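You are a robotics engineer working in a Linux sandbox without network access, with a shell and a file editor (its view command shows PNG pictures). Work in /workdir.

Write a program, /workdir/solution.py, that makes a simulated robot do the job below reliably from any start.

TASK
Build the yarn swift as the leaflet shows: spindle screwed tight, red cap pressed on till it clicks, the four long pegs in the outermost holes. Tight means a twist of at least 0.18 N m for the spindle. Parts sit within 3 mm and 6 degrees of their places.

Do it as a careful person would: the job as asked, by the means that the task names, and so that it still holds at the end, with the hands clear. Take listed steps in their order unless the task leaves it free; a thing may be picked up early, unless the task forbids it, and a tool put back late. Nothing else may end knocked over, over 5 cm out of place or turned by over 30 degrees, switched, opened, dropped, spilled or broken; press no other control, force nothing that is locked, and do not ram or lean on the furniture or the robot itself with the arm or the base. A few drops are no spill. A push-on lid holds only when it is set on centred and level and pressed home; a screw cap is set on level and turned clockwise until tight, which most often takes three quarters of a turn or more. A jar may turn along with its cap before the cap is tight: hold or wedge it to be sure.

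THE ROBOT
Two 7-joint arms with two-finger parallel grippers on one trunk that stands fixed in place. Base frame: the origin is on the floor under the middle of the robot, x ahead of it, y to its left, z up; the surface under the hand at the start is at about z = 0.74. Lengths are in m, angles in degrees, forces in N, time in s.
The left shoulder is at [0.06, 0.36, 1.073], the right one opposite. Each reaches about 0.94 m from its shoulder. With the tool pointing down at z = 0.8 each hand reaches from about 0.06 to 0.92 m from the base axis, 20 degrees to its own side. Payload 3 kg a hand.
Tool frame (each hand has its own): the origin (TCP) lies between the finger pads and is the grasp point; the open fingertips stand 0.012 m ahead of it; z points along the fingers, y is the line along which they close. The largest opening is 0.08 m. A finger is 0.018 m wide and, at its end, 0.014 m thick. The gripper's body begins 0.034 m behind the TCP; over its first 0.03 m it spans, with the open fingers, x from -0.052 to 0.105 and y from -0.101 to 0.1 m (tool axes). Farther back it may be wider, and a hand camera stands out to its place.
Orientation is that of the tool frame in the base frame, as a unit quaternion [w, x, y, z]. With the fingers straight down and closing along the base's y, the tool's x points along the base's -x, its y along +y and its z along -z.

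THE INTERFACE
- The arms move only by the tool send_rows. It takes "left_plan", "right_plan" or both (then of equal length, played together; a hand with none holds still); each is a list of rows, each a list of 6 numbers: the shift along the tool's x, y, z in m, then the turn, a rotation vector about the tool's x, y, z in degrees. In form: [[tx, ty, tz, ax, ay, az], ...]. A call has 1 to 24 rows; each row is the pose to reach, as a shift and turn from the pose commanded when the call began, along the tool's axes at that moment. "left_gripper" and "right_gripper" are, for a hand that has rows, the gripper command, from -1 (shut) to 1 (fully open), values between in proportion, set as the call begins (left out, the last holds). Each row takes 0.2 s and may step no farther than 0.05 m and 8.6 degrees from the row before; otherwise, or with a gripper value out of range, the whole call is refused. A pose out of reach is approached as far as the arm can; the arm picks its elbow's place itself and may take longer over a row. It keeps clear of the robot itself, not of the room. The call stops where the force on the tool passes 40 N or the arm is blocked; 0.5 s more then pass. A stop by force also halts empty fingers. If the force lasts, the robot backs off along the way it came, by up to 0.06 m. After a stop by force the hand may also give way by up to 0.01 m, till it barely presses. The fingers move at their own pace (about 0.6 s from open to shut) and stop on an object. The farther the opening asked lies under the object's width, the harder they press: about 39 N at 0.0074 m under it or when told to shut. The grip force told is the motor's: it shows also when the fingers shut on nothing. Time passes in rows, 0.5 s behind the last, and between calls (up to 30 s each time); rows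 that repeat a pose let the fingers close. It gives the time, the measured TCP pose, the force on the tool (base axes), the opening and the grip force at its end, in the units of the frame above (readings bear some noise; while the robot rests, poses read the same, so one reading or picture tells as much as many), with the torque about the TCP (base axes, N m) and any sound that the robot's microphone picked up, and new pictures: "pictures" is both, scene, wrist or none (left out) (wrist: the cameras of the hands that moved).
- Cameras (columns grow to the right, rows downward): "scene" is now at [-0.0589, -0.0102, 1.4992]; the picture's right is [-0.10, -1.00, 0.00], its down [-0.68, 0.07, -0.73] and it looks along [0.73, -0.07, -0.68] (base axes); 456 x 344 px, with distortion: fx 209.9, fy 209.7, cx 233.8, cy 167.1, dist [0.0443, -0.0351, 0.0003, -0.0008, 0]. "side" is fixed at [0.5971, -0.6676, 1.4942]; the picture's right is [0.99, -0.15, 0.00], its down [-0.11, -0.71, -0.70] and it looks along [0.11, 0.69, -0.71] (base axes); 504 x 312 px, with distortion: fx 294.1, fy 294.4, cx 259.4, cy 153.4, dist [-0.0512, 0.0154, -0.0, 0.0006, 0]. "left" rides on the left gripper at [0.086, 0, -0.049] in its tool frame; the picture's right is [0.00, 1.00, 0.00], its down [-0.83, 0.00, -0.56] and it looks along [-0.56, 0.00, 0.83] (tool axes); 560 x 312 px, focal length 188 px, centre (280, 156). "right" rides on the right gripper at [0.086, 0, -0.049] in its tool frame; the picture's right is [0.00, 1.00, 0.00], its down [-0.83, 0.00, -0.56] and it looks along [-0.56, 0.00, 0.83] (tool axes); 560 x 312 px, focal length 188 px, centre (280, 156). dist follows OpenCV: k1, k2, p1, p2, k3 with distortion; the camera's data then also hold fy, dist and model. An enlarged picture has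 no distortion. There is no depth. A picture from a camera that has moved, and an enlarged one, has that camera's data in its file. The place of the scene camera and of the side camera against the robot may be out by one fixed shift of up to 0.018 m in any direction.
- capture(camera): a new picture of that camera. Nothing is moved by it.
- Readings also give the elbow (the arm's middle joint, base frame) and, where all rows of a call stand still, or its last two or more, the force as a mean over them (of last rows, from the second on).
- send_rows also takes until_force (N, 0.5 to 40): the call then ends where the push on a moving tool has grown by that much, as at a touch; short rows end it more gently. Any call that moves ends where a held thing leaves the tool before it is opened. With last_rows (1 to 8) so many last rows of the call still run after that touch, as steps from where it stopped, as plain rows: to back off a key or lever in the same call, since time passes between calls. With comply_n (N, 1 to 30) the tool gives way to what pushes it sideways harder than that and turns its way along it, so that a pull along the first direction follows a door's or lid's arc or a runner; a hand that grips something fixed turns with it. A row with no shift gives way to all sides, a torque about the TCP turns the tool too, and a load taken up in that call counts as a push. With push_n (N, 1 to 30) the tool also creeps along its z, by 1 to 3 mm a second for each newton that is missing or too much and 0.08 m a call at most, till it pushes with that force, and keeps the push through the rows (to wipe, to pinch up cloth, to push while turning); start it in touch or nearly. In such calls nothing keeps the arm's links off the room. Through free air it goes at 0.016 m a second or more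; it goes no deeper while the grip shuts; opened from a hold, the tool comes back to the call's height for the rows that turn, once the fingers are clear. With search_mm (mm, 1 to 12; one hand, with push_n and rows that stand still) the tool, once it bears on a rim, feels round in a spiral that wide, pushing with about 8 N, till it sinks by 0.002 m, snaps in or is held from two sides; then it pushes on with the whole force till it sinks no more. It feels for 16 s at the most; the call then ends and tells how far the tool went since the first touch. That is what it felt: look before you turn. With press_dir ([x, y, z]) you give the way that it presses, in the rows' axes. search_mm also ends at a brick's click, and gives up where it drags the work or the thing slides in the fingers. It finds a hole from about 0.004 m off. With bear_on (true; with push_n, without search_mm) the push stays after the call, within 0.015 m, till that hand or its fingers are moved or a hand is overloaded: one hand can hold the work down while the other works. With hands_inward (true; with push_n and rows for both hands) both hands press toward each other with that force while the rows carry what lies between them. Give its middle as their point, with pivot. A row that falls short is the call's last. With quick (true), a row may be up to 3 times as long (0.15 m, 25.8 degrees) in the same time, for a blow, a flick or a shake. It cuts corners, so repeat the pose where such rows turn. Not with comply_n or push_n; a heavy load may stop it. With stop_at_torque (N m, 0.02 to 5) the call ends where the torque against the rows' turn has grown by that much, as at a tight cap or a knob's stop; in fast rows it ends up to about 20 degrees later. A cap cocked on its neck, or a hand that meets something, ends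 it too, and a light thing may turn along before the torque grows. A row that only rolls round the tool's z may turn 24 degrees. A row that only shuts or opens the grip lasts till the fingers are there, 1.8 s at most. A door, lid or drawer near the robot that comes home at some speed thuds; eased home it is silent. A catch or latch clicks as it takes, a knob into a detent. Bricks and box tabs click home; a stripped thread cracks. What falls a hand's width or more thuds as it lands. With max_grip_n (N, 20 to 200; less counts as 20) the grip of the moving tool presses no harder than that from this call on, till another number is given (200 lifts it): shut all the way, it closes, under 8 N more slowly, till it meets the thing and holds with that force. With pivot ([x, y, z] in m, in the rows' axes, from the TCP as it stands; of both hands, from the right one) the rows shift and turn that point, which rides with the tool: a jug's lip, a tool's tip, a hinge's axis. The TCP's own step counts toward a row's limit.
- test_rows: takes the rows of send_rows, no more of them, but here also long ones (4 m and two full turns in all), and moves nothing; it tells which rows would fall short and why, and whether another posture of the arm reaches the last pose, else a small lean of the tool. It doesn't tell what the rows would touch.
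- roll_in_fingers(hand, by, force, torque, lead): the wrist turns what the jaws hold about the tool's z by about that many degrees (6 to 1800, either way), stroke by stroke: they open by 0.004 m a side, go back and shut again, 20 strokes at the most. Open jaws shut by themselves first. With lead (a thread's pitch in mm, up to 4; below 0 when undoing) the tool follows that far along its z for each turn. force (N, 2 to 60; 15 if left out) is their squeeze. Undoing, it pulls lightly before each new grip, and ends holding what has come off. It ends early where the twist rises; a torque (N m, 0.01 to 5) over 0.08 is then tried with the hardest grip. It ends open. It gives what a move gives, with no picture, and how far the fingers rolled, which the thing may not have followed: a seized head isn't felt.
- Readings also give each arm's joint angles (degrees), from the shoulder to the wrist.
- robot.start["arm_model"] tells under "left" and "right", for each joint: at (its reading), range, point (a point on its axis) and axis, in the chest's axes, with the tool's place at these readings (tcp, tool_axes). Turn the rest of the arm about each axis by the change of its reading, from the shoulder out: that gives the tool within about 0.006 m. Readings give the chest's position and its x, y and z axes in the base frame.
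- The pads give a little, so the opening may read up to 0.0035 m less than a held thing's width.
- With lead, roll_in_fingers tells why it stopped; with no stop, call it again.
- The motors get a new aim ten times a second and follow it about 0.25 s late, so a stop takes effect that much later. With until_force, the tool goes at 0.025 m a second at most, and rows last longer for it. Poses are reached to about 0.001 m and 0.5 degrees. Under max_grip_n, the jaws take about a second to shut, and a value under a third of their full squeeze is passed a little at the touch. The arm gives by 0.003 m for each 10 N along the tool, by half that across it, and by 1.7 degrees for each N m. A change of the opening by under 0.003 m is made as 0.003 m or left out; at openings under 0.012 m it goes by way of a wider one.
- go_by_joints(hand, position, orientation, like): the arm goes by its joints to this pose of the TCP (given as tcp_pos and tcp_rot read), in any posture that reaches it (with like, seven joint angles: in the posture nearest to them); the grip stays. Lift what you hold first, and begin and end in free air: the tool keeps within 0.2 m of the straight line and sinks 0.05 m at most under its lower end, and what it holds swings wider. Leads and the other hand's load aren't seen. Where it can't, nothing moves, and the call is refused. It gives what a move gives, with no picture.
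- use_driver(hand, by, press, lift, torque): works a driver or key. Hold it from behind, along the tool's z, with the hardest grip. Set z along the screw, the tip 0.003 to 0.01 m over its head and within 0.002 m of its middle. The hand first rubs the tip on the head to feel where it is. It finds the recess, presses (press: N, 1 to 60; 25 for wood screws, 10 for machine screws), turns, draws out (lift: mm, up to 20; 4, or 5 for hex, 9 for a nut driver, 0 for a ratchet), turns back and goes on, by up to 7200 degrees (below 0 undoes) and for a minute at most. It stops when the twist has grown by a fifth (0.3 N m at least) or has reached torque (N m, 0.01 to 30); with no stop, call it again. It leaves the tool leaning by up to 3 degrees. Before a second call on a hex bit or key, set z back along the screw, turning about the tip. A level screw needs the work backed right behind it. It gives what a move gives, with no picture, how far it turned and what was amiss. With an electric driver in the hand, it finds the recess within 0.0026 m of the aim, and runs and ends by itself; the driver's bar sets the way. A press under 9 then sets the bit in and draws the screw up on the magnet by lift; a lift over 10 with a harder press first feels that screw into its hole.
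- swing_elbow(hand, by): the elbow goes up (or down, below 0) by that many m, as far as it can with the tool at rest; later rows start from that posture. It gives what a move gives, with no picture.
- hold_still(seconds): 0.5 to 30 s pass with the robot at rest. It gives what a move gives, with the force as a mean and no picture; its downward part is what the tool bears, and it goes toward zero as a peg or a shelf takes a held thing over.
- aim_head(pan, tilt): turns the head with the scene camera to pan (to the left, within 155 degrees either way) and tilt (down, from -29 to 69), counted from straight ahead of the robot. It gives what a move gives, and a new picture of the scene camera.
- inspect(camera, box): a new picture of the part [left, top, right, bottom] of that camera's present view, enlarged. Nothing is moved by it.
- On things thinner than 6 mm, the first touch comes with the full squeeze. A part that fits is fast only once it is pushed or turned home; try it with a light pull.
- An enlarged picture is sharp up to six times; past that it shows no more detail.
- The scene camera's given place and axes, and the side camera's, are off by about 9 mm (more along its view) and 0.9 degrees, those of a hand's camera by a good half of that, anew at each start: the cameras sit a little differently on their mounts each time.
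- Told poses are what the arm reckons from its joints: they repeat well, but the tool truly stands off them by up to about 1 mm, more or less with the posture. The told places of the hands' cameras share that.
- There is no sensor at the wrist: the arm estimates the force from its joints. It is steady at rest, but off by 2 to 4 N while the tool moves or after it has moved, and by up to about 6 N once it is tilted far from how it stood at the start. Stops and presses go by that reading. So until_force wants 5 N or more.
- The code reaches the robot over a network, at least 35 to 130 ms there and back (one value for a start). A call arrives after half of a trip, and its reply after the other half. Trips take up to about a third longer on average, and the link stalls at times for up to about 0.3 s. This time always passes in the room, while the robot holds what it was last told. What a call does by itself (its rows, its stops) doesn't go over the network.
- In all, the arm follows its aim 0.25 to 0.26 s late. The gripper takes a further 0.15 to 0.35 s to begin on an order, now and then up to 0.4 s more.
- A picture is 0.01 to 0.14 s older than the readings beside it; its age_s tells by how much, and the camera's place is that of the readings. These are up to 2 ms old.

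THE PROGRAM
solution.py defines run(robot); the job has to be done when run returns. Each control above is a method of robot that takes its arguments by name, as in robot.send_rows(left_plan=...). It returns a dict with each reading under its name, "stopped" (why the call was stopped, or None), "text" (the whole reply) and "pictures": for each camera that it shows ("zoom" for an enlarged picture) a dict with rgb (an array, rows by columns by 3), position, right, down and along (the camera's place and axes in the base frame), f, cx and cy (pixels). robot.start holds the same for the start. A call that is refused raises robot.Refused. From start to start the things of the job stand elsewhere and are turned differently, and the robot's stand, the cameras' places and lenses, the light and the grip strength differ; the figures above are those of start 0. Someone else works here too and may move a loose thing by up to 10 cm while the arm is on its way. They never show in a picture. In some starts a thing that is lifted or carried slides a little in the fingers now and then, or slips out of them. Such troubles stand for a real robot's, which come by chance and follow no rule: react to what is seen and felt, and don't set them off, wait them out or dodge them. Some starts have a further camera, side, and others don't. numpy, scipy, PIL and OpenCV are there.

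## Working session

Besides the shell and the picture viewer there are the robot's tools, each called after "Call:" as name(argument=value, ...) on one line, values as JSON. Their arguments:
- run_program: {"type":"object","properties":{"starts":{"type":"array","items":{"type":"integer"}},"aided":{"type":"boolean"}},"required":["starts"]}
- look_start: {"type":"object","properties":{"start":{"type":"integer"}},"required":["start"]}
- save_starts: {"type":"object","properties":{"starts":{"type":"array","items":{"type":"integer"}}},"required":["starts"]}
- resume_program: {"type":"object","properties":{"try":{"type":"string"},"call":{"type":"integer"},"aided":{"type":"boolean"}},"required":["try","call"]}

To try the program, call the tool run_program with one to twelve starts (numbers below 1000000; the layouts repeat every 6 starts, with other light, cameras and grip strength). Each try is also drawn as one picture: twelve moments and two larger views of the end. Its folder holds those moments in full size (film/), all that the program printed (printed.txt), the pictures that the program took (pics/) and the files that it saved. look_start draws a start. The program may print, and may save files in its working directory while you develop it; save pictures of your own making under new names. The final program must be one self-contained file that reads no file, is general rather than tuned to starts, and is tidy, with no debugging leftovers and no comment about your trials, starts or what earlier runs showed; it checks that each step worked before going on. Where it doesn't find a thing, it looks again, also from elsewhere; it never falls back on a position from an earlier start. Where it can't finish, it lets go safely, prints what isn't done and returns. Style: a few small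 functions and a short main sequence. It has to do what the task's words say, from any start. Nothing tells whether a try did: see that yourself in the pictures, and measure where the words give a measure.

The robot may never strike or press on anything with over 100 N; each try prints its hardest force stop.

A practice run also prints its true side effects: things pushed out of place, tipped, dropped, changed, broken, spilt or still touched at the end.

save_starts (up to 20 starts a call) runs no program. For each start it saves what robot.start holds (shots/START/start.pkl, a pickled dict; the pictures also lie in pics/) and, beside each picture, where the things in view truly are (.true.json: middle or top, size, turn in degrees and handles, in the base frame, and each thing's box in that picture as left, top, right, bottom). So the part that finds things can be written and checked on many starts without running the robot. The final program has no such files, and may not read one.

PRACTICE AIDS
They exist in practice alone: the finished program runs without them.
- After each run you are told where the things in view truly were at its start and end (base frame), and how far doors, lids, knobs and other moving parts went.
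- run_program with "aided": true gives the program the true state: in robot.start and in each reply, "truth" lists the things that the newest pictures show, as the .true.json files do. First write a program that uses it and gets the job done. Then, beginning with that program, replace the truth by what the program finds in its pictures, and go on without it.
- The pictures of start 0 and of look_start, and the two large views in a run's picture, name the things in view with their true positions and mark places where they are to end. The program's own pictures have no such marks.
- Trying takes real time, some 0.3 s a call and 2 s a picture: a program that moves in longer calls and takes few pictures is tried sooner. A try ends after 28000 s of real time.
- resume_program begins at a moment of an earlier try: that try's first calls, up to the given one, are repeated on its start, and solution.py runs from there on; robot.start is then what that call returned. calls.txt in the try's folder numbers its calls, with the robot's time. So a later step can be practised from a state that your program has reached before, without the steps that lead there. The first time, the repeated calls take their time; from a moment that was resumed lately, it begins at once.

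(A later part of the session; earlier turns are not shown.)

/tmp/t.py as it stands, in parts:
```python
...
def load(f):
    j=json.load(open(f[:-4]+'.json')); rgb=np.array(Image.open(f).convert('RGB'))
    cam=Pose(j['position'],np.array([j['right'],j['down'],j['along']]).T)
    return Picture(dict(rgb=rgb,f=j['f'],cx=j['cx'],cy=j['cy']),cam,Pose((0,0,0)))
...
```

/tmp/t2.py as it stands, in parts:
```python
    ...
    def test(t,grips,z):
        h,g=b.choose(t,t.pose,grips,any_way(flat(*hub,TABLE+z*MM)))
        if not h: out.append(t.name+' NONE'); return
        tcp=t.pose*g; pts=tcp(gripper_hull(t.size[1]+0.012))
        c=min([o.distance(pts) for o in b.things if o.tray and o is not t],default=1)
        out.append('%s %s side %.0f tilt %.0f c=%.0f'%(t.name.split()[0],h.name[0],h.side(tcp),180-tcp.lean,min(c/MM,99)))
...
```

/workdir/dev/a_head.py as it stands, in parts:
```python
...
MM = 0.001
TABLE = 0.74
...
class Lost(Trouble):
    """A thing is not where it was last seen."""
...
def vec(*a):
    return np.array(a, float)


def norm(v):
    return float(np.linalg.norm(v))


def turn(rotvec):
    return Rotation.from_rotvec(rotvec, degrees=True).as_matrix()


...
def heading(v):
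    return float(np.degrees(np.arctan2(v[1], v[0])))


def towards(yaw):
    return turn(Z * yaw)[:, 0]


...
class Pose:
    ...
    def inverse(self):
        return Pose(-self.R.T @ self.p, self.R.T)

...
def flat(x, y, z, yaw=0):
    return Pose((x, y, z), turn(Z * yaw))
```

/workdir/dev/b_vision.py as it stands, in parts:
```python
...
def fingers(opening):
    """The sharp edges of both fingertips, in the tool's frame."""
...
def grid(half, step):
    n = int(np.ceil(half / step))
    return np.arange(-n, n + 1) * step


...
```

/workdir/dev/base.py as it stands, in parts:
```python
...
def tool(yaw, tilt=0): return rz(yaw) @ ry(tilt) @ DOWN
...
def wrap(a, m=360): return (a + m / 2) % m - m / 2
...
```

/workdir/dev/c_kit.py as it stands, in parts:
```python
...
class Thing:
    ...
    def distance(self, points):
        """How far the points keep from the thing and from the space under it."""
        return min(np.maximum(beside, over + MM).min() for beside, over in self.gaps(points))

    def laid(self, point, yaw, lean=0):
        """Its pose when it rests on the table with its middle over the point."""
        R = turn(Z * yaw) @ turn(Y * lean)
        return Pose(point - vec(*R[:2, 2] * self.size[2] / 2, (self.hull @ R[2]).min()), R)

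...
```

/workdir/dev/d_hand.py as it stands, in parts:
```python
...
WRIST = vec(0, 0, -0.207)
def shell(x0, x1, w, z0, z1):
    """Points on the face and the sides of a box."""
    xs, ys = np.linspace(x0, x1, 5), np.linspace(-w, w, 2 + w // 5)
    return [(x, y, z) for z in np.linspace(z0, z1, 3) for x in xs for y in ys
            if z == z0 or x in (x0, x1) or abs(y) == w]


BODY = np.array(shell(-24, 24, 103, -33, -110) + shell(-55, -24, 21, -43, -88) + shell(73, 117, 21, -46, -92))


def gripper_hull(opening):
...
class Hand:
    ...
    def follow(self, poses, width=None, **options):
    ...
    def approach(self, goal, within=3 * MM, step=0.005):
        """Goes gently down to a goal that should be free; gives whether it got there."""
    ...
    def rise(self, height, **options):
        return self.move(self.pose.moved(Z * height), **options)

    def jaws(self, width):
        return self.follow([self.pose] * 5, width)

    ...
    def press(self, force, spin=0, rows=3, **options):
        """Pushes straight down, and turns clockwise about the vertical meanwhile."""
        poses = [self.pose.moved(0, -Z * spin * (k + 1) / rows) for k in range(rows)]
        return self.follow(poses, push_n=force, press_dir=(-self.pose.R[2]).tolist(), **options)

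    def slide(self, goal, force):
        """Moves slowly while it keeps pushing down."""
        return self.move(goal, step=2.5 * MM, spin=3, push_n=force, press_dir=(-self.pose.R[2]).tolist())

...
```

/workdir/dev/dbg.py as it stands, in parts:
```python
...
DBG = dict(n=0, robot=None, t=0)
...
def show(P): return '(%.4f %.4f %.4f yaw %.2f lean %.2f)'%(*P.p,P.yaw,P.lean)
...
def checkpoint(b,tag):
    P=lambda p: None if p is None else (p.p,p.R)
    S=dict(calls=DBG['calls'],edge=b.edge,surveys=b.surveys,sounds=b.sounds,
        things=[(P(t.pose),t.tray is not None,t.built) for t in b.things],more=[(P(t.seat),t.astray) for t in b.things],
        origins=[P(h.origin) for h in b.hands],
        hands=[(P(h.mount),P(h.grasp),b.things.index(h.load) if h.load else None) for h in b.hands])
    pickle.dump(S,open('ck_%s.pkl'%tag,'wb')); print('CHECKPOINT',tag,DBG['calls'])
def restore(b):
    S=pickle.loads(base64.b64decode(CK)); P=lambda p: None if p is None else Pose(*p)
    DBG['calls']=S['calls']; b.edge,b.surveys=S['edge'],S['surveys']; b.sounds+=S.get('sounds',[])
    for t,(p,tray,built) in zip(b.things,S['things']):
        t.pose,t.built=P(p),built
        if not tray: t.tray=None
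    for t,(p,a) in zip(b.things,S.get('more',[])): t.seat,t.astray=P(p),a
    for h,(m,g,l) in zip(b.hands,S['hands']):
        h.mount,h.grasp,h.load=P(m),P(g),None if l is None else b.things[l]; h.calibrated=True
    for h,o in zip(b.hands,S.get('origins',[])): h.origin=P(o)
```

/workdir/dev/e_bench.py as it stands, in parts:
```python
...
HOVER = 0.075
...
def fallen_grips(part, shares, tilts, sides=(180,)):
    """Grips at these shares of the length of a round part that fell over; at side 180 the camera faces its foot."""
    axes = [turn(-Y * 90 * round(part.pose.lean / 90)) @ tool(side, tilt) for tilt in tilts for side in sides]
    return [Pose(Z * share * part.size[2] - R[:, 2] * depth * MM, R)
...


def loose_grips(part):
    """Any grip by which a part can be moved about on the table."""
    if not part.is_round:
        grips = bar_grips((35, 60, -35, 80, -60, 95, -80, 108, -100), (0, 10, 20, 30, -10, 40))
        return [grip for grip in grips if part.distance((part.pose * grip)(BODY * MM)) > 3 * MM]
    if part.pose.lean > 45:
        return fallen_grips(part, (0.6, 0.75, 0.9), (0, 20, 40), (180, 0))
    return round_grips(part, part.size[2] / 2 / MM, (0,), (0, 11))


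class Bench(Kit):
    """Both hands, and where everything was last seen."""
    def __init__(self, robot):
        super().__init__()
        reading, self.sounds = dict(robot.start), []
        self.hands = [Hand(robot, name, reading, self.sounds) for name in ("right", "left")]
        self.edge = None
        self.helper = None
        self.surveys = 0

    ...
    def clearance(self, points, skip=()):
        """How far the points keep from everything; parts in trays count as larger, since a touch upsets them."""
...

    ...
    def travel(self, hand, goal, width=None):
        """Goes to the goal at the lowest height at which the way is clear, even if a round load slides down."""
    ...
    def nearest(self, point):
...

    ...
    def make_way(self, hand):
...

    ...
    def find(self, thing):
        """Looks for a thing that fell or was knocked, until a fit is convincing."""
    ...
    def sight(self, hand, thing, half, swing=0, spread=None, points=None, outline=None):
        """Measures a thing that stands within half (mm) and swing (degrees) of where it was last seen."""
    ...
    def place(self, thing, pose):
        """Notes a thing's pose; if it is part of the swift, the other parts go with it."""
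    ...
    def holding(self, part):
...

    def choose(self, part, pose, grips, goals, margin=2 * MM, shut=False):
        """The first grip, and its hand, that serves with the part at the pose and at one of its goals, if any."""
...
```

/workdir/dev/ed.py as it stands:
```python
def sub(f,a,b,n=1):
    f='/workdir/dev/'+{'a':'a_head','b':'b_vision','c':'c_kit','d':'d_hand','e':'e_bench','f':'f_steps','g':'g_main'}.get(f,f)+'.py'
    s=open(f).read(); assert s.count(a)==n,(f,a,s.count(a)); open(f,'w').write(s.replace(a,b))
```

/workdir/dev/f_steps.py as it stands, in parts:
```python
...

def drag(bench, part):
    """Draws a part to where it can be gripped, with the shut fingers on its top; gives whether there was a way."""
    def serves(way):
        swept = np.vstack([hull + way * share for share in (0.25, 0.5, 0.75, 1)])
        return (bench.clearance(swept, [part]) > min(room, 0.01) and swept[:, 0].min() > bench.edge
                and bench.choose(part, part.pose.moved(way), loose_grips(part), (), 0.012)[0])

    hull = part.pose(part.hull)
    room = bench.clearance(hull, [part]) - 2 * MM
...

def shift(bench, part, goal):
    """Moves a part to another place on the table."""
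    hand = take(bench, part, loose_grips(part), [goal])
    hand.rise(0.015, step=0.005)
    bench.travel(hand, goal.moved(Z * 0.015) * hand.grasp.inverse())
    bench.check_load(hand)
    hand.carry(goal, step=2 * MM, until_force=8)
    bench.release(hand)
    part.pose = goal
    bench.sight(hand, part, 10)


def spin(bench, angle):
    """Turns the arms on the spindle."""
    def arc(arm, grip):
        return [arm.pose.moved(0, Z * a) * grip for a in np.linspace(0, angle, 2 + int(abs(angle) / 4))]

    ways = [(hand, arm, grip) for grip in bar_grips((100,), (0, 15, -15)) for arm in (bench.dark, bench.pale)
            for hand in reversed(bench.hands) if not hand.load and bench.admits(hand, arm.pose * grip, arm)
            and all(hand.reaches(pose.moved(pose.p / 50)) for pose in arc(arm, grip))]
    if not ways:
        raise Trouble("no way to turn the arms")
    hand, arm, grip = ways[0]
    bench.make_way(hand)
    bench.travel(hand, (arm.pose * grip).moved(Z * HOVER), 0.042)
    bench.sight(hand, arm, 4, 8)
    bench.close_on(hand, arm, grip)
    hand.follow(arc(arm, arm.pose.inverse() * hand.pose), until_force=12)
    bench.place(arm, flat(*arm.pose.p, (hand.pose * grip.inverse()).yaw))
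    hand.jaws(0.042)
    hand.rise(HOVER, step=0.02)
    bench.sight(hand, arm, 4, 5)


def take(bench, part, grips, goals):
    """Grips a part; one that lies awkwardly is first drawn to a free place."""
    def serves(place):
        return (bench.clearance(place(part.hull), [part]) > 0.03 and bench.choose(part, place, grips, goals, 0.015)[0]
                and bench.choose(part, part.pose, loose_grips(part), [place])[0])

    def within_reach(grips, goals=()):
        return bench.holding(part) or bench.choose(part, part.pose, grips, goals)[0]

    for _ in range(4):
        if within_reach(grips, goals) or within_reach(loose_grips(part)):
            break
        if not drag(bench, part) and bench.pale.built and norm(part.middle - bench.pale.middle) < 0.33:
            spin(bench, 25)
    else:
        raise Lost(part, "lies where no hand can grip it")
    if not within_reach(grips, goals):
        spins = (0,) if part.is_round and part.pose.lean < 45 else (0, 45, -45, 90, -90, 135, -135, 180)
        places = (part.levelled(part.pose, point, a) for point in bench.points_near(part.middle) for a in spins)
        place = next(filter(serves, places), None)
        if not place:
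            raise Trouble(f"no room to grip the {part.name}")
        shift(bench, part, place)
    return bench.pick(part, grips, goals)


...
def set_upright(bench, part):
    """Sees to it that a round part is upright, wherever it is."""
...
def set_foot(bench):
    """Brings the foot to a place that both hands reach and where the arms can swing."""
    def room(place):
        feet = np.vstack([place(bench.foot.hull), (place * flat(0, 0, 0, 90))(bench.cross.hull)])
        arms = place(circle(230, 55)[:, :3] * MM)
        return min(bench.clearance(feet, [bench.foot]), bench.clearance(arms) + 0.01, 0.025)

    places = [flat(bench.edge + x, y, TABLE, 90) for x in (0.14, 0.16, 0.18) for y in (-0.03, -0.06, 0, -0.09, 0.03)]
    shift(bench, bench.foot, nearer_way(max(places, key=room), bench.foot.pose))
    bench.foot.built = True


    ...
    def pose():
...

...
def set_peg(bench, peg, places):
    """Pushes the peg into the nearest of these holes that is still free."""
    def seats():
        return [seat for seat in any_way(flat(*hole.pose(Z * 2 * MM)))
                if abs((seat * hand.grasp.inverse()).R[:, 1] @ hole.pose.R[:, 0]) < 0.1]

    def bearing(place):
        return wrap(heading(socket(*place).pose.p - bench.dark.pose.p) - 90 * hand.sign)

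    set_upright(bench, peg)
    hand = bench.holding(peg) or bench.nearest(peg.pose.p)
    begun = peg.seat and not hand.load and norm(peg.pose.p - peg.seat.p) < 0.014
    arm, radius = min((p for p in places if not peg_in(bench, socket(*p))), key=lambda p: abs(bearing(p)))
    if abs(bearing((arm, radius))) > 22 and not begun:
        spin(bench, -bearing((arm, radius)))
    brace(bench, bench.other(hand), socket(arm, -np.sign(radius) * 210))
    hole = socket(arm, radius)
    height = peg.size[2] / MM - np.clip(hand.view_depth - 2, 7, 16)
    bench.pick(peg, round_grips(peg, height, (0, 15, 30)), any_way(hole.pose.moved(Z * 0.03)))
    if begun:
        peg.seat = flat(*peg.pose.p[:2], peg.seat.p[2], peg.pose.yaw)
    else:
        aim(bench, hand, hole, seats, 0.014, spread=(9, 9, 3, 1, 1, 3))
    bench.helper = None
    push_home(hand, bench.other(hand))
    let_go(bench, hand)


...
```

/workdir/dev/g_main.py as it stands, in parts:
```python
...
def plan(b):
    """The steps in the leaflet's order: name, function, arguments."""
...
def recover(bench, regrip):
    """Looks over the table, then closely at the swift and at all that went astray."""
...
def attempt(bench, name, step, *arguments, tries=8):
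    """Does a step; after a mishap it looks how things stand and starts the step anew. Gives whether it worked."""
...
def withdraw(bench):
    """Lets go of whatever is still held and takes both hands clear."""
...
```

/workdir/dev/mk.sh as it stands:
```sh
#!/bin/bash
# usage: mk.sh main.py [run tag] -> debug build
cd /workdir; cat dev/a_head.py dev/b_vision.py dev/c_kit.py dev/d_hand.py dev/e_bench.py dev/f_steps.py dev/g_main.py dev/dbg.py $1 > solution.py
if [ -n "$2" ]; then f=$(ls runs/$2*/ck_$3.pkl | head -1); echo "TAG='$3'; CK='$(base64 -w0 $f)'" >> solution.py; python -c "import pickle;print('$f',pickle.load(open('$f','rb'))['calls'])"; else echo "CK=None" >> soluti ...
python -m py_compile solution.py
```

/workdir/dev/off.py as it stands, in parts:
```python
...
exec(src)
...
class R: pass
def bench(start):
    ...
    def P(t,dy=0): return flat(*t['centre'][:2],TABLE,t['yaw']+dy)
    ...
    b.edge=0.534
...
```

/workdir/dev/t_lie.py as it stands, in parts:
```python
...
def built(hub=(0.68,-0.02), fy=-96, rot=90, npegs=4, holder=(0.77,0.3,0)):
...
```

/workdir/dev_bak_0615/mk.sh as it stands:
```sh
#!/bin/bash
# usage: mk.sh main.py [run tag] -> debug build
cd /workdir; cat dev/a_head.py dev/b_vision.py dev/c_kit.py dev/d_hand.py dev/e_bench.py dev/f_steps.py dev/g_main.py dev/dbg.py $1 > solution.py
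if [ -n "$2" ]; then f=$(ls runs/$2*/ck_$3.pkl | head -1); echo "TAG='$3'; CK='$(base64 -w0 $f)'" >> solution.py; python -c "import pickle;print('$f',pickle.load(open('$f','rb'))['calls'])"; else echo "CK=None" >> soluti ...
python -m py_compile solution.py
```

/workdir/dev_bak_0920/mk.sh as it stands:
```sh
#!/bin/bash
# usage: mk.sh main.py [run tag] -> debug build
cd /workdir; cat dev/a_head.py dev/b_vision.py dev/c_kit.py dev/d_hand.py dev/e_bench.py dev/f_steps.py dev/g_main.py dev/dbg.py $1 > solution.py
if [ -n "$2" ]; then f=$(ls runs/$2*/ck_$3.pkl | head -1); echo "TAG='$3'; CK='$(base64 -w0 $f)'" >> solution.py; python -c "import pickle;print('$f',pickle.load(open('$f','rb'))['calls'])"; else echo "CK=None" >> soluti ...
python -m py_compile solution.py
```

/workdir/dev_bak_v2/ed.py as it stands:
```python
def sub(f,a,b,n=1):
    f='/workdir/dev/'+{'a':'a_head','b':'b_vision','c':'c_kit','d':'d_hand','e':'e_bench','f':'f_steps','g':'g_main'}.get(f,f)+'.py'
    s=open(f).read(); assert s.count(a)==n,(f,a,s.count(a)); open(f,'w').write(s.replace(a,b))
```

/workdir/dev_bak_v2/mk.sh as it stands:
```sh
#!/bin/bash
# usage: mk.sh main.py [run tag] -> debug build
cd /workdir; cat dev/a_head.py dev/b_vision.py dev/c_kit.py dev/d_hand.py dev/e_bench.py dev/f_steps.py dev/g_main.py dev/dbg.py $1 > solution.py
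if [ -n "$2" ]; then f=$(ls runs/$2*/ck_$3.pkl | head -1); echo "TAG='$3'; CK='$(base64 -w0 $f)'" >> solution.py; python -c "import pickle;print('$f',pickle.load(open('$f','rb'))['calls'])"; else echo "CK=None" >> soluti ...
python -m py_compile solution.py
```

```bash
cd /workdir && mkdir -p dev_v3 && cp dev/[a-g]_*.py dev_v3/ && cat > /tmp/e1.py <<'EOF'
exec(open('/workdir/dev/ed.py').read())
# hull: finer levels, and the wrist
sub('d','''    return [(x, y, z) for z in np.linspace(z0, z1, 3) for x in xs for y in ys
''','''    return [(x, y, z) for z in np.linspace(z0, z1, 2 + (z0 - z1) // 20) for x in xs for y in ys
''')
sub('d','''BODY = np.array(shell(-24, 24, 103, -33, -110) + shell(-55, -24, 21, -43, -88) + shell(73, 117, 21, -46, -92))
''','''BODY = np.array(shell(-24, 24, 103, -33, -110) + shell(-55, -24, 21, -43, -88) + shell(73, 117, 21, -46, -92)
                + shell(-44, 44, 40, -115, -235))
''')
sub('e','''        return fallen_grips(part, (0.6, 0.75, 0.9), (0, 20, 40), (180, 0))
''','''        shares = (0.6, 0.75, 0.9) + (0.4, 0.25) * (part.is_slim and len(part.blocks) == 1)
        return fallen_grips(part, shares, (0, 20, 40, 50), (180, 0))
''')
sub('e','''        self.edge = None
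        self.helper = None
''','''        self.edge = self.helper = self.home = None
''')
s=open('/workdir/dev/f_steps.py').read()
a=s.index('def drag(bench, part):'); z=s.index('def shift(bench, part, goal):')
s=s[:a]+'''def graspable(bench, part, pose, margin):
    return bench.choose(part, pose, loose_grips(part), (), margin)[0]


def drag_way(bench, part):
    """A hand, a touch on the part's top and a shift that bring it to where it can be gripped, if there are any.
    What lies on its side is drawn along its axis only: across it, it would shoot out from under the fingers."""
    def serves(way):
        swept = np.vstack([hull + way * share for share in (0.25, 0.5, 0.75, 1)])
        return (bench.clearance(swept, [part]) > min(room, 0.01) and swept[:, 0].min() > bench.edge
                and graspable(bench, part, part.pose.moved(way), 0.008))

    hull, yaws, spots = part.pose(part.hull), range(0, 360, 15), [part.middle]
    room = bench.clearance(hull, [part]) - 2 * MM
    if not part.is_round:
        spots = [part.pose(X * x) for x in (0.035, -0.035, 0.07, -0.07, 0.1, -0.1)]
    elif part.pose.lean > 45:
        yaws = [heading(part.pose.R[:, 2]) + yaw for yaw in (0, 180)]
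        spots = [part.pose(Z * z * part.size[2]) + towards(yaws[0] + 90) * y * MM
                 for y in (0, 9, -9) for z in (0.55, 0.75, 0.35)]
    axes = [tool(side, tilt) for tilt in (0, 15, 30, 40) for side in yaws]
    touches = [part.pose.inverse() * Pose(vec(*spot[:2], hull[:, 2].max() + 5 * MM) - R[:, 2] * 0.012, R)
               for spot in spots for R in axes]
    touches = [touch for touch in touches if bench.choose(part, part.pose, [touch], (), shut=True)[0]]
    ways = [towards(yaw) * length for length in (0.03, 0.06, 0.09, 0.12) for yaw in yaws if touches]
    for way in filter(serves, ways):
        hand, touch = bench.choose(part, part.pose, touches, [part.pose.moved(way)], shut=True)
        if hand:
            return hand, touch, way
    return None


def drag(bench, part, hand, touch, way):
    """Draws a part along with the shut fingers on its top."""
    bench.make_way(hand)
    bench.travel(hand, (part.pose * touch).moved(Z * HOVER), 0.04)
    bench.sight(hand, part, 10)
    hand.jaws(0)
    hand.approach(part.pose * touch)
    hand.press(8)
    hand.slide(hand.pose.moved(way), 8)
    hand.rise(HOVER, step=0.01)
    part.pose = part.pose.moved(way)
    bench.find(part)


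'''+s[z:]
open('/workdir/dev/f_steps.py','w').write(s)
sub('f','''def spin(bench, angle):
    """Turns the arms on the spindle."""
    def arc(arm, grip):
        return [arm.pose.moved(0, Z * a) * grip for a in np.linspace(0, angle, 2 + int(abs(angle) / 4))]
''','''def spin(bench, angle, aside=0):
    """Turns the arms on the spindle, or draws the whole swift to the left by one of them."""
    def arc(arm, grip):
        shares = np.linspace(0, 1, 2 + int(abs(angle) / 4 + abs(aside) / 0.01))
        return [arm.pose.moved(Y * aside * share, Z * angle * share) * grip for share in shares]
''')
sub('f','''    hand.follow(arc(arm, arm.pose.inverse() * hand.pose), until_force=12)
    bench.place(arm, flat(*arm.pose.p, (hand.pose * grip.inverse()).yaw))
''','''    grip = arm.pose.inverse() * hand.pose
    hand.follow(arc(arm, grip), until_force=12)
    moved = hand.pose * grip.inverse()
    bench.place(arm, flat(*moved.p[:2], arm.pose.p[2], moved.yaw))
''')
sub('f','''def take(bench, part, grips, goals):
    """Grips a part; one that lies awkwardly is first drawn to a free place."""
''','''def make_room(bench, wanted):
    """Turns the arms and draws the swift aside, as little as it takes to make wanted() true; gives whether it did."""
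    def imagine(angle, aside, test):
        bench.place(bench.pale, start.moved(Y * aside, Z * angle))
        result = test()
        bench.place(bench.pale, start)
        return result

    def room():
        return bench.clearance(np.vstack([thing.pose(thing.hull) for thing in swift]), swift)

    start, swift = bench.pale.pose, [thing for thing in bench.things if thing.built]
    for aside in (0, -0.04, 0.04, -0.08, 0.08, -0.12, 0.12) if bench.pale.built else ():
        for angle in sorted(grid(60, 7.5), key=abs):
            stages = [(a, 0) for a in np.linspace(0, angle, 9)] + [(angle, y) for y in np.linspace(0, aside, 7)]
            if (abs(start.p[1] + aside) < 0.15 and imagine(angle, aside, wanted)
                    and min(imagine(*stage, room) for stage in stages) > min(room() - 2 * MM, 0.008)):
                for move in filter(any, ((angle, 0), (0, aside))):
                    spin(bench, *move)
                return True
    return False


def uncover(bench, part):
    """Takes one step towards getting at a part that no hand can grip."""
    if not make_room(bench, lambda: graspable(bench, part, part.pose, 4 * MM)):
        make_room(bench, lambda: drag_way(bench, part))
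        way = drag_way(bench, part)
        if not way:
            raise Lost(part, "lies where no hand can grip it")
        drag(bench, part, *way)


def take(bench, part, grips, goals):
    """Grips a part; one that lies awkwardly is first brought to a free place."""
''')
sub('f','''    for _ in range(4):
        if within_reach(grips, goals) or within_reach(loose_grips(part)):
            break
        if not drag(bench, part) and bench.pale.built and norm(part.middle - bench.pale.middle) < 0.33:
            spin(bench, 25)
    else:
''','''    for _ in range(4):
        if within_reach(grips, goals) or within_reach(loose_grips(part)):
            break
        uncover(bench, part)
    else:
''')
sub('f','''    bench.foot.built = True
''','''    bench.foot.built, bench.home = True, bench.foot.pose
''')
sub('f','''    set_upright(bench, peg)
    hand = bench.holding(peg) or bench.nearest(peg.pose.p)
''','''    set_upright(bench, peg)
    if abs(bench.home.p[1] - bench.foot.pose.p[1]) > 0.03:
        spin(bench, 0, bench.home.p[1] - bench.foot.pose.p[1])
    hand = bench.holding(peg) or bench.nearest(peg.pose.p)
''')
EOF
python /tmp/e1.py && cat > dev/t_lie2.py <<'EOF'
exec(open('/workdir/dev/t_lie.py').read().split("def rich")[0])
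LOG=[]
def spin(bench,angle,aside=0):
    LOG.append('s%.0f/%.0f'%(angle,aside/MM)); bench.place(bench.pale,bench.pale.pose.moved(Y*aside,Z*angle))
def drag(bench,part,hand,touch,way):
    LOG.append('d%.0f'%(norm(way)/MM)); part.pose=part.pose.moved(way)
def one(seed):
    rng=np.random.default_rng(seed); LOG.clear(); t0=time.time()
    kind=seed%3
    hub=(0.68,rng.choice([-0.02,-0.02,0.02,0.044]))
    b=built(hub,rng.uniform(-104,-88),90 if kind<2 else 135,(4,3,0)[kind],(rng.uniform(0.69,0.82),rng.uniform(0.3,0.33)+max(0,hub[1])/2,rng.uniform(-12,32)))
    part=(b.blue,b.pegs[3],b.washer)[kind]
    a=(part.slot and (b.holder if kind<2 else b.board).pose*part.slot).p; c=vec(*hub,0)+Y*(0.075,0.21,0)[kind]; part.tray=None; part.built=False
    if kind==2: b.cap.built=False; b.cap.tray=b.board; b.cap.pose=b.board.pose*b.cap.slot
    while True:
        p=a+(c-a)*rng.uniform(0,1)+rng.normal(0,0.035,3); p[2]=TABLE
        part.pose=part.laid(p,rng.uniform(0,360),90*(kind<2))
        if p[0]>0.55 and all(t.distance(part.pose(part.hull))>0 for t in (b.holder,b.foot,b.cross,b.board)): break
    d=min(t.distance(part.pose(part.hull)) for t in (b.holder,b.foot,b.cross,b.board))
    ok=False; rel=wrap(heading(part.pose.R[:,2])-heading(p-vec(*hub,0)),180)
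    try:
        for _ in range(4):
            if graspable(b,part,part.pose,2*MM): ok=True; break
            uncover(b,part)
    except Trouble: pass
    return kind,ok,norm((p-vec(*hub,0))[:2]),d,rel,list(LOG),time.time()-t0,seed
if __name__=='__main__':
    with Pool() as P: R=P.map(one,range(int(sys.argv[1])),1)
    for kind in range(3):
        r=[x for x in R if x[0]==kind]
        print(('blue','long','washer')[kind],len(r),'ok',sum(x[1] for x in r),'direct',sum(x[1] and not x[5] for x in r),'drags',sum(any(l[0]=='d' for l in x[5]) for x in r),'asides',sum(any(l[0]=='s' and not l.endswith('/0') for l in x[5]) for x in r),'max t %.0f'%max(x[6] for x in r))
        print('  fail',[(x[7],'%.0f'%(x[2]/MM),'%.0f'%(x[3]/MM),'%.0f'%x[4]) for x in sorted(r,key=lambda x:x[2]) if not x[1]])
        print('  multi',[(x[7],'%.0f'%(x[2]/MM),'%.0f'%(x[3]/MM),x[5]) for x in sorted(r,key=lambda x:x[2]) if x[1] and any(l[0]=='d' or not l.endswith('/0') for l in x[5])][:14])
EOF
OMP_NUM_THREADS=1 timeout 570 python dev/t_lie2.py 120
```

```text
blue 40 ok 40 direct 13 drags 1 asides 1 max t 4
  fail []
  multi [(0, '129', '4', ['s15/0', 's0/-40']), (63, '302', '4', ['d120'])]
long 40 ok 37 direct 18 drags 2 asides 0 max t 19
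  fail [(67, '290', '1', '-46'), (70, '362', '16', '26'), (88, '362', '2', '-35')]
  multi [(91, '249', '2', ['s22/0', 'd90']), (22, '258', '1', ['s-30/0', 'd90'])]
washer 40 ok 40 direct 5 drags 7 asides 12 max t 6
  fail []
  multi [(89, '54', '3', ['s8/0', 's0/80', 'd60']), (113, '89', '0', ['s-22/0', 's0/-80', 'd60']), (56, '101', '30', ['s-15/0', 's0/80']), (2, '103', '19', ['s-8/0', 's0/40']), (86, '103', '34', ['s0/40', 'd90']), (35, '103', '20', ['s30/0', 's0/80']), (44, '106', '40', ['s-8/0', 's0/80']), (71, '107', '12', ['s8/0', 's0/80']), (47, '110', '36', ['s-8/0', 's0/80']), (11, '112', '43', ['s-8/0', 's0/80']), (68, '122', '24', ['s22/0', 's0/40']), (41, '123', '46', ['s-45/0', 's0/40']), (53, '151', '67', ['s22/0', 'd60']), (104, '167', '75', ['s22/0', 'd60'])]
```

```bash
cd /workdir && cat > dev/m13.py <<'EOF'
TAGS='p1 p2 foot cross spindle tight spacer bearing dark pale washer cap pegs blue cap2 finish'.split()
def state64(b):
    hub=(0.68,0.044); rot=-92
    b.holder.pose=flat(0.705,0.311,TABLE,-1); b.board.pose=flat(0.806,-0.323,TABLE,-96)
    for t in b.things:
        if t.tray: t.pose=t.tray.pose*t.slot
    for t,z,y in ((b.foot,0,-97),(b.cross,0,-7),(b.spindle,2,0),(b.spacer,36,0),(b.bearing,46,0),(b.dark,51,rot-90),(b.pale,51,rot),(b.washer,67,0),(b.cap,73,0)):
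        t.pose=t.seat=flat(*hub,TABLE+z*MM,y); t.built=True; t.tray=None
    for p,a in zip(b.pegs,(270,180,0,90)):
        p.pose=p.seat=flat(*(vec(*hub,0)+towards(rot+a)*0.21)[:2],TABLE+0.053); p.built=True; p.tray=None
    b.edge=0.534; b.surveys=1; b.home=b.foot.pose; b.sounds.append('heard snap')
    b.blue.pose=flat(0.64,0.2,0.83); b.blue.astray=True; DBG['calls']=795
def run(robot):
    DBG['keep']=0
    b=Bench(robot); state64(b)
    recover(b,False); checkpoint(b,'found')
    for tag,step in list(zip(TAGS,plan(b)))[13:]:
        if not attempt(b,*step,tries=5):
            print('FAILED',tag); break
        checkpoint(b,tag)
    else:
        withdraw(b); print('ALL DONE')
    print(' '*2100+'.')
EOF
python - <<'EOF'
exec(open('/workdir/dev/ed.py').read())
sub('dbg',"edge=b.edge,","edge=b.edge,home=P(b.home),")
sub('dbg',"b.sounds+=S.get('sounds',[])","b.sounds+=S.get('sounds',[]); b.home=P(S.get('home') or S['things'][2][0])")
sub('f','''    hand, arm, grip = ways[0]
''','''    hand, arm, grip = ways[0]
    print("SPIN %.1f %.0f %s" % (angle, aside / MM, hand.name))  # DEBUG
''')
sub('f','''    """Draws a part along with the shut fingers on its top."""
''','''    """Draws a part along with the shut fingers on its top."""
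    print("DRAG", hand.name, way, show(part.pose * touch))  # DEBUG
''')
EOF
dev/mk.sh dev/m13.py
```

```text
(no output)
```

Call:
resume_program(try="081_start64", call=795, aided=true)

```text
start 64: the program ran to its end; ended at 1834 s after 305 calls; force stops 0; side effects: none; picture: runs/082_start64/film.png
truly, at the start (base frame, m): swift foot middle [0.823, -0.053, 0.75], turned -99.0 degrees; cross foot middle [0.89, 0.205, 0.75], turned 1.0 degrees; spacer ring middle [0.846, -0.272, 0.777], turned -96.0 degrees; bearing washer middle [0.84, -0.336, 0.774], turned -96.0 degrees; top washer middle [0.834, -0.391, 0.774], turned -96.0 degrees; dark swift arm middle [0.68, -0.06, 0.748], turned -90.0 degrees; pale swift arm middle [0.622, -0.028, 0.748], turned -93.0 degrees; skein peg middle [0.66, 0.312, 0.798], turned -91.0 degrees; skein peg middle [0.705, 0.311, 0.798], turned -91.0 degrees; skein peg middle [0.75, 0.31, 0.798], turned -91.0 degrees; skein peg middle [0.795, 0.309, 0.798], turned -91.0 degrees; yarn end peg middle [0.615, 0.312, 0.773], turned -91.0 degrees; spindle middle [0.775, -0.279, 0.786], turned -96.0 degrees; spindle cap middle [0.767, -0.359, 0.776], turned -96.0 degrees; peg holder middle [0.705, 0.311, 0.75], turned -91.0 degrees
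truly, at the end (base frame, m): swift foot middle [0.69, 0.042, 0.75], turned -98.0 degrees; cross foot middle [0.69, 0.042, 0.75], turned -8.0 degrees; spacer ring middle [0.69, 0.042, 0.781], turned -89.0 degrees; bearing washer middle [0.689, 0.042, 0.788], turned -6.0 degrees; top washer middle [0.69, 0.042, 0.809], turned 84.0 degrees; dark swift arm middle [0.69, 0.042, 0.799], turned 128.0 degrees; pale swift arm middle [0.69, 0.042, 0.799], turned -141.0 degrees; skein peg middle [0.818, -0.124, 0.845], turned -141.0 degrees; skein peg middle [0.524, -0.089, 0.845], turned 130.0 degrees; skein peg middle [0.562, 0.207, 0.845], turned 38.0 degrees; skein peg middle [0.854, 0.172, 0.845], turned -59.0 degrees; yarn end peg middle [0.748, 0.088, 0.82], turned 44.0 degrees; spindle middle [0.69, 0.042, 0.782], turned -117.0 degrees; spindle cap middle [0.69, 0.042, 0.825], turned -75.0 degrees; peg holder middle [0.705, 0.311, 0.75], turned -91.0 degrees; parts board middle [0.806, -0.323, 0.758], turned -96.0 degrees
0408 0.8248] F=[-10.5   9.3  28.4] T=[0.27, 0.64, 0.0] op=0.0246 {'push_n': 28} ['heard: snap']
CHECKPOINT cap2 1088
SPIN -37.4 0 right
  fit 59 dark arm q=0.94 (0.6904 0.0417 0.7906 yaw 165.57 lean 0.86) true [0.69, 0.041] bot 0.791 yaw 165.0 tilt 0
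  fit 60 dark arm q=0.90 (0.6903 0.0418 0.7907 yaw 128.09 lean 0.07) true [0.69, 0.042] bot 0.791 yaw 128.0 tilt 0
CHECKPOINT finish 1099
ALL DONE
                                                                                                                                                                                                                                                                                                                                                                                                                                                                                                                                                                                                                                                                                                                                                                                                                                                                                                                                                                                                                                                                                                                                                                                                                                                                                                                                                                                                                                                                                                                                                                                                                                                                                                                                                                                                                                                                                                                                                                                                                                                                                                                                                                                    .
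```

```bash
cd /workdir && grep -v '^[ .]*$' runs/082_start64/printed.txt | cut -c1-200
```

```text
   calibrate 0.97
   calibrate 0.97
   calibrate 0.95
   calibrate 0.96
  fit 1 parts board q=0.99 (0.8061 -0.3239 0.7402 yaw -95.94 lean 0.11) true [0.806, -0.323] bot 0.740 yaw -96.0 tilt 0 ['0.99']
  fit 2 peg holder q=0.98 (0.7052 0.3110 0.7415 yaw -0.99 lean 1.31) true [0.705, 0.311] bot 0.740 yaw -91.0 tilt 0 ['0.98']
  fit 3 dark arm q=0.28 (0.6847 0.0147 0.7911 yaw 170.59 lean 0.04) true [0.687, -0.025] bot 0.791 yaw -180.0 tilt 0 find
  fit 4 dark arm q=0.27 (0.6481 -0.0259 0.7910 yaw -0.15 lean 0.03) true [0.687, -0.025] bot 0.791 yaw -180.0 tilt 0 find
  fit 5 dark arm q=0.16 (0.5330 0.2190 0.7910 yaw 89.75 lean 0.15) true [0.687, -0.025] bot 0.791 yaw -180.0 tilt 0 find
  fit 6 dark arm q=0.26 (0.6887 0.0194 0.7910 yaw 171.56 lean 0.08) true [0.687, -0.025] bot 0.791 yaw -180.0 tilt 0 find
  fit 7 dark arm q=0.07 (0.5411 0.3556 0.7910 yaw 89.89 lean 0.09) true [0.687, -0.025] bot 0.791 yaw -180.0 tilt 0 find
  fit 8 dark arm q=0.78 (0.6865 -0.0249 0.7908 yaw -0.30 lean 0.27) true [0.687, -0.025] bot 0.791 yaw -180.0 tilt 0 find
  fit 9 yarn end peg q=0.10 (0.6096 0.2983 0.7458 yaw 19.07 lean 0.71) true [0.649, 0.172] bot 0.738 yaw 11.0 tilt 90 find
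  fit 10 yarn end peg q=0.38 (0.6387 0.1899 0.7401 yaw -12.96 lean 3.17) true [0.649, 0.172] bot 0.738 yaw 11.0 tilt 90 find
  fit 11 yarn end peg q=0.33 (0.6384 0.1897 0.7399 yaw -14.70 lean 3.39) true [0.649, 0.172] bot 0.738 yaw 11.0 tilt 90 find
  fit 12 yarn end peg q=0.24 (0.6444 0.1582 0.7401 yaw 16.85 lean 1.44) true [0.649, 0.172] bot 0.738 yaw 11.0 tilt 90 find
  fit 13 yarn end peg q=0.73 (0.6440 0.1987 0.7445 yaw -79.87 lean 89.85) true [0.649, 0.172] bot 0.738 yaw 11.0 tilt 90 find
CHECKPOINT found 823
SPIN -15.0 0 left
  fit 14 dark arm q=0.96 (0.6874 -0.0261 0.7907 yaw 179.90 lean 0.34) true [0.687, -0.025] bot 0.791 yaw -180.0 tilt 0
  fit 15 dark arm q=0.93 (0.6875 -0.0263 0.7908 yaw 165.00 lean 0.11) true [0.687, -0.025] bot 0.791 yaw 165.0 tilt 0
  fit 16 yarn end peg q=0.90 (0.6439 0.1981 0.7460 yaw 101.05 lean 90.01) true [0.649, 0.172] bot 0.738 yaw 11.0 tilt 90
  fit 17 held yarn end peg q=0.91 (0.5903 0.1335 0.7615 yaw -66.63 lean 90.37) true [0.585, 0.161] bot 0.753 yaw -169.0 tilt 90
   #851 t=1430 l p=[0.5858 0.1485 0.7551] F=[ 1.1  1.1 -0.8] T=[-0.03, 0.36, 0.15] op=0.0118 {'until_force': 8} ['heard: pop']
  fit 18 yarn end peg q=0.89 (0.5863 0.1337 0.7462 yaw -79.68 lean 90.01) true [0.582, 0.161] bot 0.739 yaw -169.0 tilt 90
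  fit 19 yarn end peg q=0.90 (0.5870 0.1337 0.7464 yaw 100.27 lean 89.98) true [0.582, 0.161] bot 0.739 yaw -169.0 tilt 90
  fit 20 held yarn end peg q=0.91 (0.5869 0.1336 0.7740 yaw 100.87 lean 89.58) true [0.582, 0.16] bot 0.766 yaw -172.0 tilt 89
  fit 21 held yarn end peg q=0.72 (0.5797 0.1665 0.7674 yaw -66.04 lean 6.55) true [0.582, 0.164] bot 0.766 yaw -55.0 tilt 9
  fit 22 held yarn end peg q=0.89 (0.5796 0.1664 0.7671 yaw -66.04 lean 7.70) true [0.582, 0.164] bot 0.766 yaw -55.0 tilt 9 wide
SPIN 0.0 70 right
  fit 23 dark arm q=0.95 (0.6887 -0.0250 0.7907 yaw 165.07 lean 0.15) true [0.688, -0.025] bot 0.791 yaw 165.0 tilt 0
  fit 24 dark arm q=0.95 (0.6890 0.0427 0.7908 yaw 164.42 lean 0.14) true [0.688, 0.042] bot 0.791 yaw 164.0 tilt 0
  fit 25 skein peg 3 q=0.80 (0.6304 -0.1602 0.7937 yaw -13.59 lean 0.99) true [0.63, -0.16] bot 0.793 yaw 165.0 tilt 1
  fit 26 held yarn end peg q=0.71 (0.7196 0.1407 0.8362 yaw 70.05 lean 0.98) true [0.72, 0.142] bot 0.836 yaw 81.0 tilt 0
  fit 27 held yarn end peg q=0.82 (0.7196 0.1412 0.8360 yaw 70.03 lean 0.95) true [0.72, 0.142] bot 0.836 yaw 81.0 tilt 0 wide
  fit 28 held yarn end peg q=0.77 (0.7192 0.1400 0.8166 yaw 70.13 lean 0.46) true [0.72, 0.141] bot 0.816 yaw 81.0 tilt 2
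  fit 29 hole in the pale arm q=0.90 (0.7089 0.1133 0.7912 yaw -106.17 lean 0.50) 
   push 19:0 17:1 15:0 13:2 11:4 9:4 7:5 4:4 1:4 1:7 1:12 0:14 -2:13 -4:14 -7:14 -9:16
  fit 30 yarn end peg q=0.64 (0.7064 0.1148 0.7920 yaw 70.00 lean 0.60) true [0.706, 0.115] bot 0.793 yaw 81.0 tilt 1
CHECKPOINT blue 949
  fit 31 red cap q=0.86 (0.6881 0.0415 0.8124 yaw 2.76 lean 0.09) true [0.688, 0.042] bot 0.812 yaw -101.0 tilt 0
  fit 32 held red cap q=0.81 (0.6637 0.0552 0.8509 yaw 0.38 lean 0.90) true [0.665, 0.055] bot 0.851 yaw -103.0 tilt 0
  fit 33 held red cap q=0.91 (0.6654 0.0553 0.8314 yaw 0.09 lean 0.32) true [0.667, 0.055] bot 0.832 yaw -104.0 tilt 1
  fit 34 pale arm q=0.81 (0.6883 0.0414 0.7915 yaw -104.22 lean 0.17) true [0.688, 0.042] bot 0.791 yaw -104.0 tilt 0
   cap 0 0.2 [0.5 1.7 6.8]
red cap still on: the red cap does not click
CHECKPOINT trouble970 970
  fit 35 parts board q=0.99 (0.8066 -0.3244 0.7407 yaw -96.07 lean 0.32) true [0.806, -0.323] bot 0.740 yaw -96.0 tilt 0 ['0.99']
  fit 36 peg holder q=0.79 (0.7045 0.3116 0.7414 yaw -0.91 lean 1.01) true [0.705, 0.311] bot 0.740 yaw -91.0 tilt 0 ['0.79']
  fit 37 peg holder q=0.78 (0.7045 0.3116 0.7414 yaw -0.91 lean 1.01) true [0.705, 0.311] bot 0.740 yaw -91.0 tilt 0 ['0.78']
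  fit 38 peg holder q=0.35 (0.8571 0.7453 0.7400 yaw 179.84 lean 0.10) true [0.705, 0.311] bot 0.740 yaw -91.0 tilt 0 ['0.35']
  fit 39 dark arm q=0.97 (0.6883 0.0422 0.7907 yaw 165.80 lean 0.35) true [0.688, 0.042] bot 0.791 yaw 166.0 tilt 0 find
  fit 40 held red cap q=0.57 (0.6592 0.0401 0.8545 yaw 30.06 lean 3.61) true [0.663, 0.041] bot 0.854 yaw -75.0 tilt 8
  fit 41 held red cap q=0.72 (0.6604 0.0400 0.8565 yaw 30.38 lean 9.44) true [0.663, 0.041] bot 0.854 yaw -75.0 tilt 8 wide
  fit 42 held red cap q=0.87 (0.6616 0.0411 0.8307 yaw 30.07 lean 1.30) true [0.662, 0.042] bot 0.831 yaw -75.0 tilt 2
  fit 43 pale arm q=0.93 (0.6879 0.0414 0.7909 yaw -104.11 lean 0.25) true [0.688, 0.042] bot 0.791 yaw -104.0 tilt 0
   cap 0 0.6 [-3.   3.8 11.6]
red cap still on: the red cap does not click
CHECKPOINT trouble997 997
  fit 44 held red cap q=0.91 (0.6877 0.0419 0.8518 yaw 3.21 lean 0.92) true [0.689, 0.042] bot 0.852 yaw -101.0 tilt 0
   eased 2 20.6:0 19.6:1 19.4:-0 18.5:1 17.5:1 16.4:0 16.0:0 14.9:-1 14.9:-1 13.8:0 12.3:-1 11.6:-0 11.5:0 10.3:1 9.6:1 8.8:1 8.2:4 7.3:5* 6.5:-0 4.7:0 2.6:-1 1.8:2 1.6:6*
  fit 45 parts board q=0.99 (0.8070 -0.3241 0.7408 yaw -96.11 lean 0.39) true [0.806, -0.323] bot 0.740 yaw -96.0 tilt 0 ['0.99']
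  fit 46 peg holder q=0.98 (0.7053 0.3110 0.7417 yaw -0.87 lean 0.55) true [0.705, 0.311] bot 0.740 yaw -91.0 tilt 0 ['0.98']
  fit 47 dark arm q=0.82 (0.6895 0.0422 0.7907 yaw 165.50 lean 0.64) true [0.689, 0.042] bot 0.791 yaw 165.0 tilt 0 find
  fit 48 red cap q=0.71 (0.6887 0.0410 0.8145 yaw 32.01 lean 0.90) true [0.689, 0.042] bot 0.814 yaw -102.0 tilt 0 find
  fit 49 red cap q=0.84 (0.6882 0.0415 0.8131 yaw 32.01 lean 0.08) true [0.689, 0.042] bot 0.814 yaw -102.0 tilt 0
  fit 50 held red cap q=0.83 (0.6650 0.0561 0.8531 yaw 30.23 lean 0.73) true [0.666, 0.056] bot 0.854 yaw -104.0 tilt 0
  fit 51 held red cap q=0.94 (0.6641 0.0325 0.8313 yaw 79.96 lean 0.62) true [0.665, 0.034] bot 0.832 yaw -55.0 tilt 1
  fit 52 pale arm q=0.94 (0.6893 0.0409 0.7910 yaw -104.61 lean 0.19) true [0.689, 0.042] bot 0.791 yaw -104.0 tilt 0
   cap 0 0.2 [-4.7  3.8 11.5]
red cap still on: the red cap does not click
CHECKPOINT trouble1060 1060
  fit 53 parts board q=0.99 (0.8061 -0.3243 0.7397 yaw -96.02 lean 0.11) true [0.806, -0.323] bot 0.740 yaw -96.0 tilt 0 ['0.99']
  fit 54 peg holder q=0.98 (0.7057 0.3108 0.7413 yaw -1.03 lean 1.40) true [0.705, 0.311] bot 0.740 yaw -91.0 tilt 0 ['0.98']
  fit 55 dark arm q=0.98 (0.6901 0.0411 0.7907 yaw 165.46 lean 0.85) true [0.689, 0.042] bot 0.791 yaw 166.0 tilt 0 find
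  fit 56 held red cap q=0.91 (0.6631 0.0414 0.8542 yaw 59.85 lean 3.11) true [0.665, 0.042] bot 0.852 yaw -76.0 tilt 6
  fit 57 held red cap q=0.84 (0.6623 0.0408 0.8310 yaw 60.12 lean 3.70) true [0.664, 0.041] bot 0.830 yaw -76.0 tilt 3
  fit 58 pale arm q=0.85 (0.6895 0.0409 0.7911 yaw -104.58 lean 0.13) true [0.69, 0.042] bot 0.791 yaw -104.0 tilt 0
   cap 0 0.8 [-2.8  4.9  9.3]
   #1083 t=1797 l p=[0.6904 0.0408 0.8248] F=[-10.5   9.3  28.4] T=[0.27, 0.64, 0.0] op=0.0246 {'push_n': 28} ['heard: snap']
CHECKPOINT cap2 1088
SPIN -37.4 0 right
  fit 59 dark arm q=0.94 (0.6904 0.0417 0.7906 yaw 165.57 lean 0.86) true [0.69, 0.041] bot 0.791 yaw 165.0 tilt 0
  fit 60 dark arm q=0.90 (0.6903 0.0418 0.7907 yaw 128.09 lean 0.07) true [0.69, 0.042] bot 0.791 yaw 128.0 tilt 0
CHECKPOINT finish 1099
ALL DONE
```

```bash
cd /workdir && grep -h "heard: snap" runs/0[4-8]*/printed.txt | sed -E 's/.* ([lr]) p=.*F=\[(.*)\] T=.*push_n.: ([0-9.]+).*/\1 \3 F=\2/' | awk '{print $2}' | sort -n | uniq -c; grep -l "does not click" runs/*/printed.txt; grep -c "heard: pop" runs/0[4-8]*/printed.txt | grep -v ':0'; sed -n '1,400p' runs/082_start64/joints.txt | awk '$1>=844 && $1<=856'; sed -n 1,60p dev/kin.py
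```

```text
      1 t=775
     12 12
     13 12.0
      3 12.5
      4 20
      2 28
runs/059_start0/printed.txt
runs/082_start64/printed.txt
runs/041_start2/printed.txt:1
runs/042_start2/printed.txt:1
runs/082_start64/printed.txt:1
844 l [22.4, 42.0, -12.1, 111.1, 83.8, 43.9, 42.9] [0.6463 0.1837 0.7552] 281
845 l [22.7, 40.3, -12.3, 112.1, 82.8, 43.9, 44.1] [0.6461 0.1833 0.7671] 281
846 l [22.2, 38.7, -15.1, 88.5, 33.3, 89.2, 27.9] [0.6236 0.1695 0.9028] 212
847 l [37.9, 31.1, -7.6, 101.1, -26.0, 77.8, -36.8] [0.5852 0.147  0.9021] 100
848 l [37.1, 38.0, -7.2, 100.7, -26.3, 71.8, -34.1] [0.5861 0.1483 0.8338] 100
849 l [36.4, 45.7, -6.8, 98.0, -26.3, 67.5, -31.7] [0.5874 0.1478 0.7703] 101
851 l [36.3, 47.3, -6.7, 97.8, -26.7, 66.1, -31.3] [0.5858 0.1485 0.7551] 100
852 l [36.6, 47.5, -6.8, 97.5, -26.9, 66.6, -31.2] [0.5858 0.1484 0.7551] 100
853 l [36.8, 38.6, -6.7, 100.5, -26.8, 72.0, -33.5] [0.5855 0.1482 0.8296] 100
855 l [23.7, 43.3, -10.7, 91.1, 22.4, 85.6, 13.9] [0.5822 0.1642 0.8299] 190
856 l [23.3, 24.0, -10.3, 128.4, 80.8, 40.8, 44.4] [0.5782 0.1803 0.8299] 280
import pickle, numpy as np
s=pickle.load(open('shots/0/start.pkl','rb'))
for side in ('left','right'):
    m=s['arm_model'][side]; P=np.array(m['point']); A=np.array(m['axis'])
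    print(side, np.linalg.norm(P[3]-P[0]), np.linalg.norm(P[4]-P[3]), np.array(m['tcp'])-P[5])
```

```bash
cd /workdir && cat > dev/t_fk.py <<'EOF'
exec(open('/workdir/dev/off.py').read())
s=pickle.load(open('shots/0/start.pkl','rb'))
def fk(side,q):
    m=s['arm_model'][side]; P=np.array(m['point'],float); A=np.array(m['axis'],float); at=np.array(m['at'])
    tcp=np.array(m['tcp'],float); ax=np.array(m['tool_axes'],float)
    for i in range(7):
        R=turn(A[i]*(q[i]-at[i]))
        P[i+1:]=(P[i+1:]-P[i])@R.T+P[i]; A[i+1:]=A[i+1:]@R.T; tcp=R@(tcp-P[i])+P[i]; ax=ax@R.T
    c=vec(0,0,1.073)
    return P+c,A,tcp+c,ax
if __name__=='__main__':
    P,A,t,ax=fk('left',[36.3, 47.3, -6.7, 97.8, -26.7, 66.1, -31.3])
    print(P,A,t,ax,sep='\n')
    pose=Pose(t,ax.T); w=pose(WRIST); d=vec(0.06,0.36,1.073)-w; d-=pose.R[:,2]*(d@pose.R[:,2]); print(w,w+0.088*d/norm(d))
    print('peg top',vec(0.6875,-0.026,0.897)+0.21*towards(165))
EOF
python dev/t_fk.py; ls runs/082_start64/film; grep -n "^85[0-3] " runs/082_start64/calls.txt
```

```text
[[0.06   0.36   1.073 ]
 [0.06   0.36   1.073 ]
 [0.2472 0.2225 1.2873]
 [0.2976 0.1973 1.227 ]
 [0.5549 0.0651 0.9614]
 [0.5549 0.0651 0.9614]
 [0.5974 0.085  0.8309]]
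[[ 0.      0.     -1.    ]
 [ 0.5921  0.806   0.    ]
 [-0.5923  0.4351 -0.6782]
 [ 0.5242  0.8473  0.0857]
 [-0.5259  0.2429  0.8151]
 [ 0.7693  0.5447  0.3341]
 [ 0.1186 -0.6355  0.763 ]]
[0.5855 0.1485 0.7546]
[[-0.1368  0.7506  0.6464]
 [ 0.9835  0.181  -0.0021]
 [-0.1186  0.6355 -0.763 ]]
[0.6101 0.017  0.9126] [0.538  0.0497 0.951 ]
peg top [0.4847 0.0284 0.897 ]
00_0s.png
01_53s.png
02_98s.png
03_167s.png
04_264s.png
05_413s.png
06_671s.png
07_831s.png
08_1028s.png
09_1267s.png
10_1563s.png
11_1834s.png
850:850 1428.0 s inspect
851:851 1430.4 s send_rows
852:852 1432.6 s send_rows
853:853 1434.2 s send_rows
```

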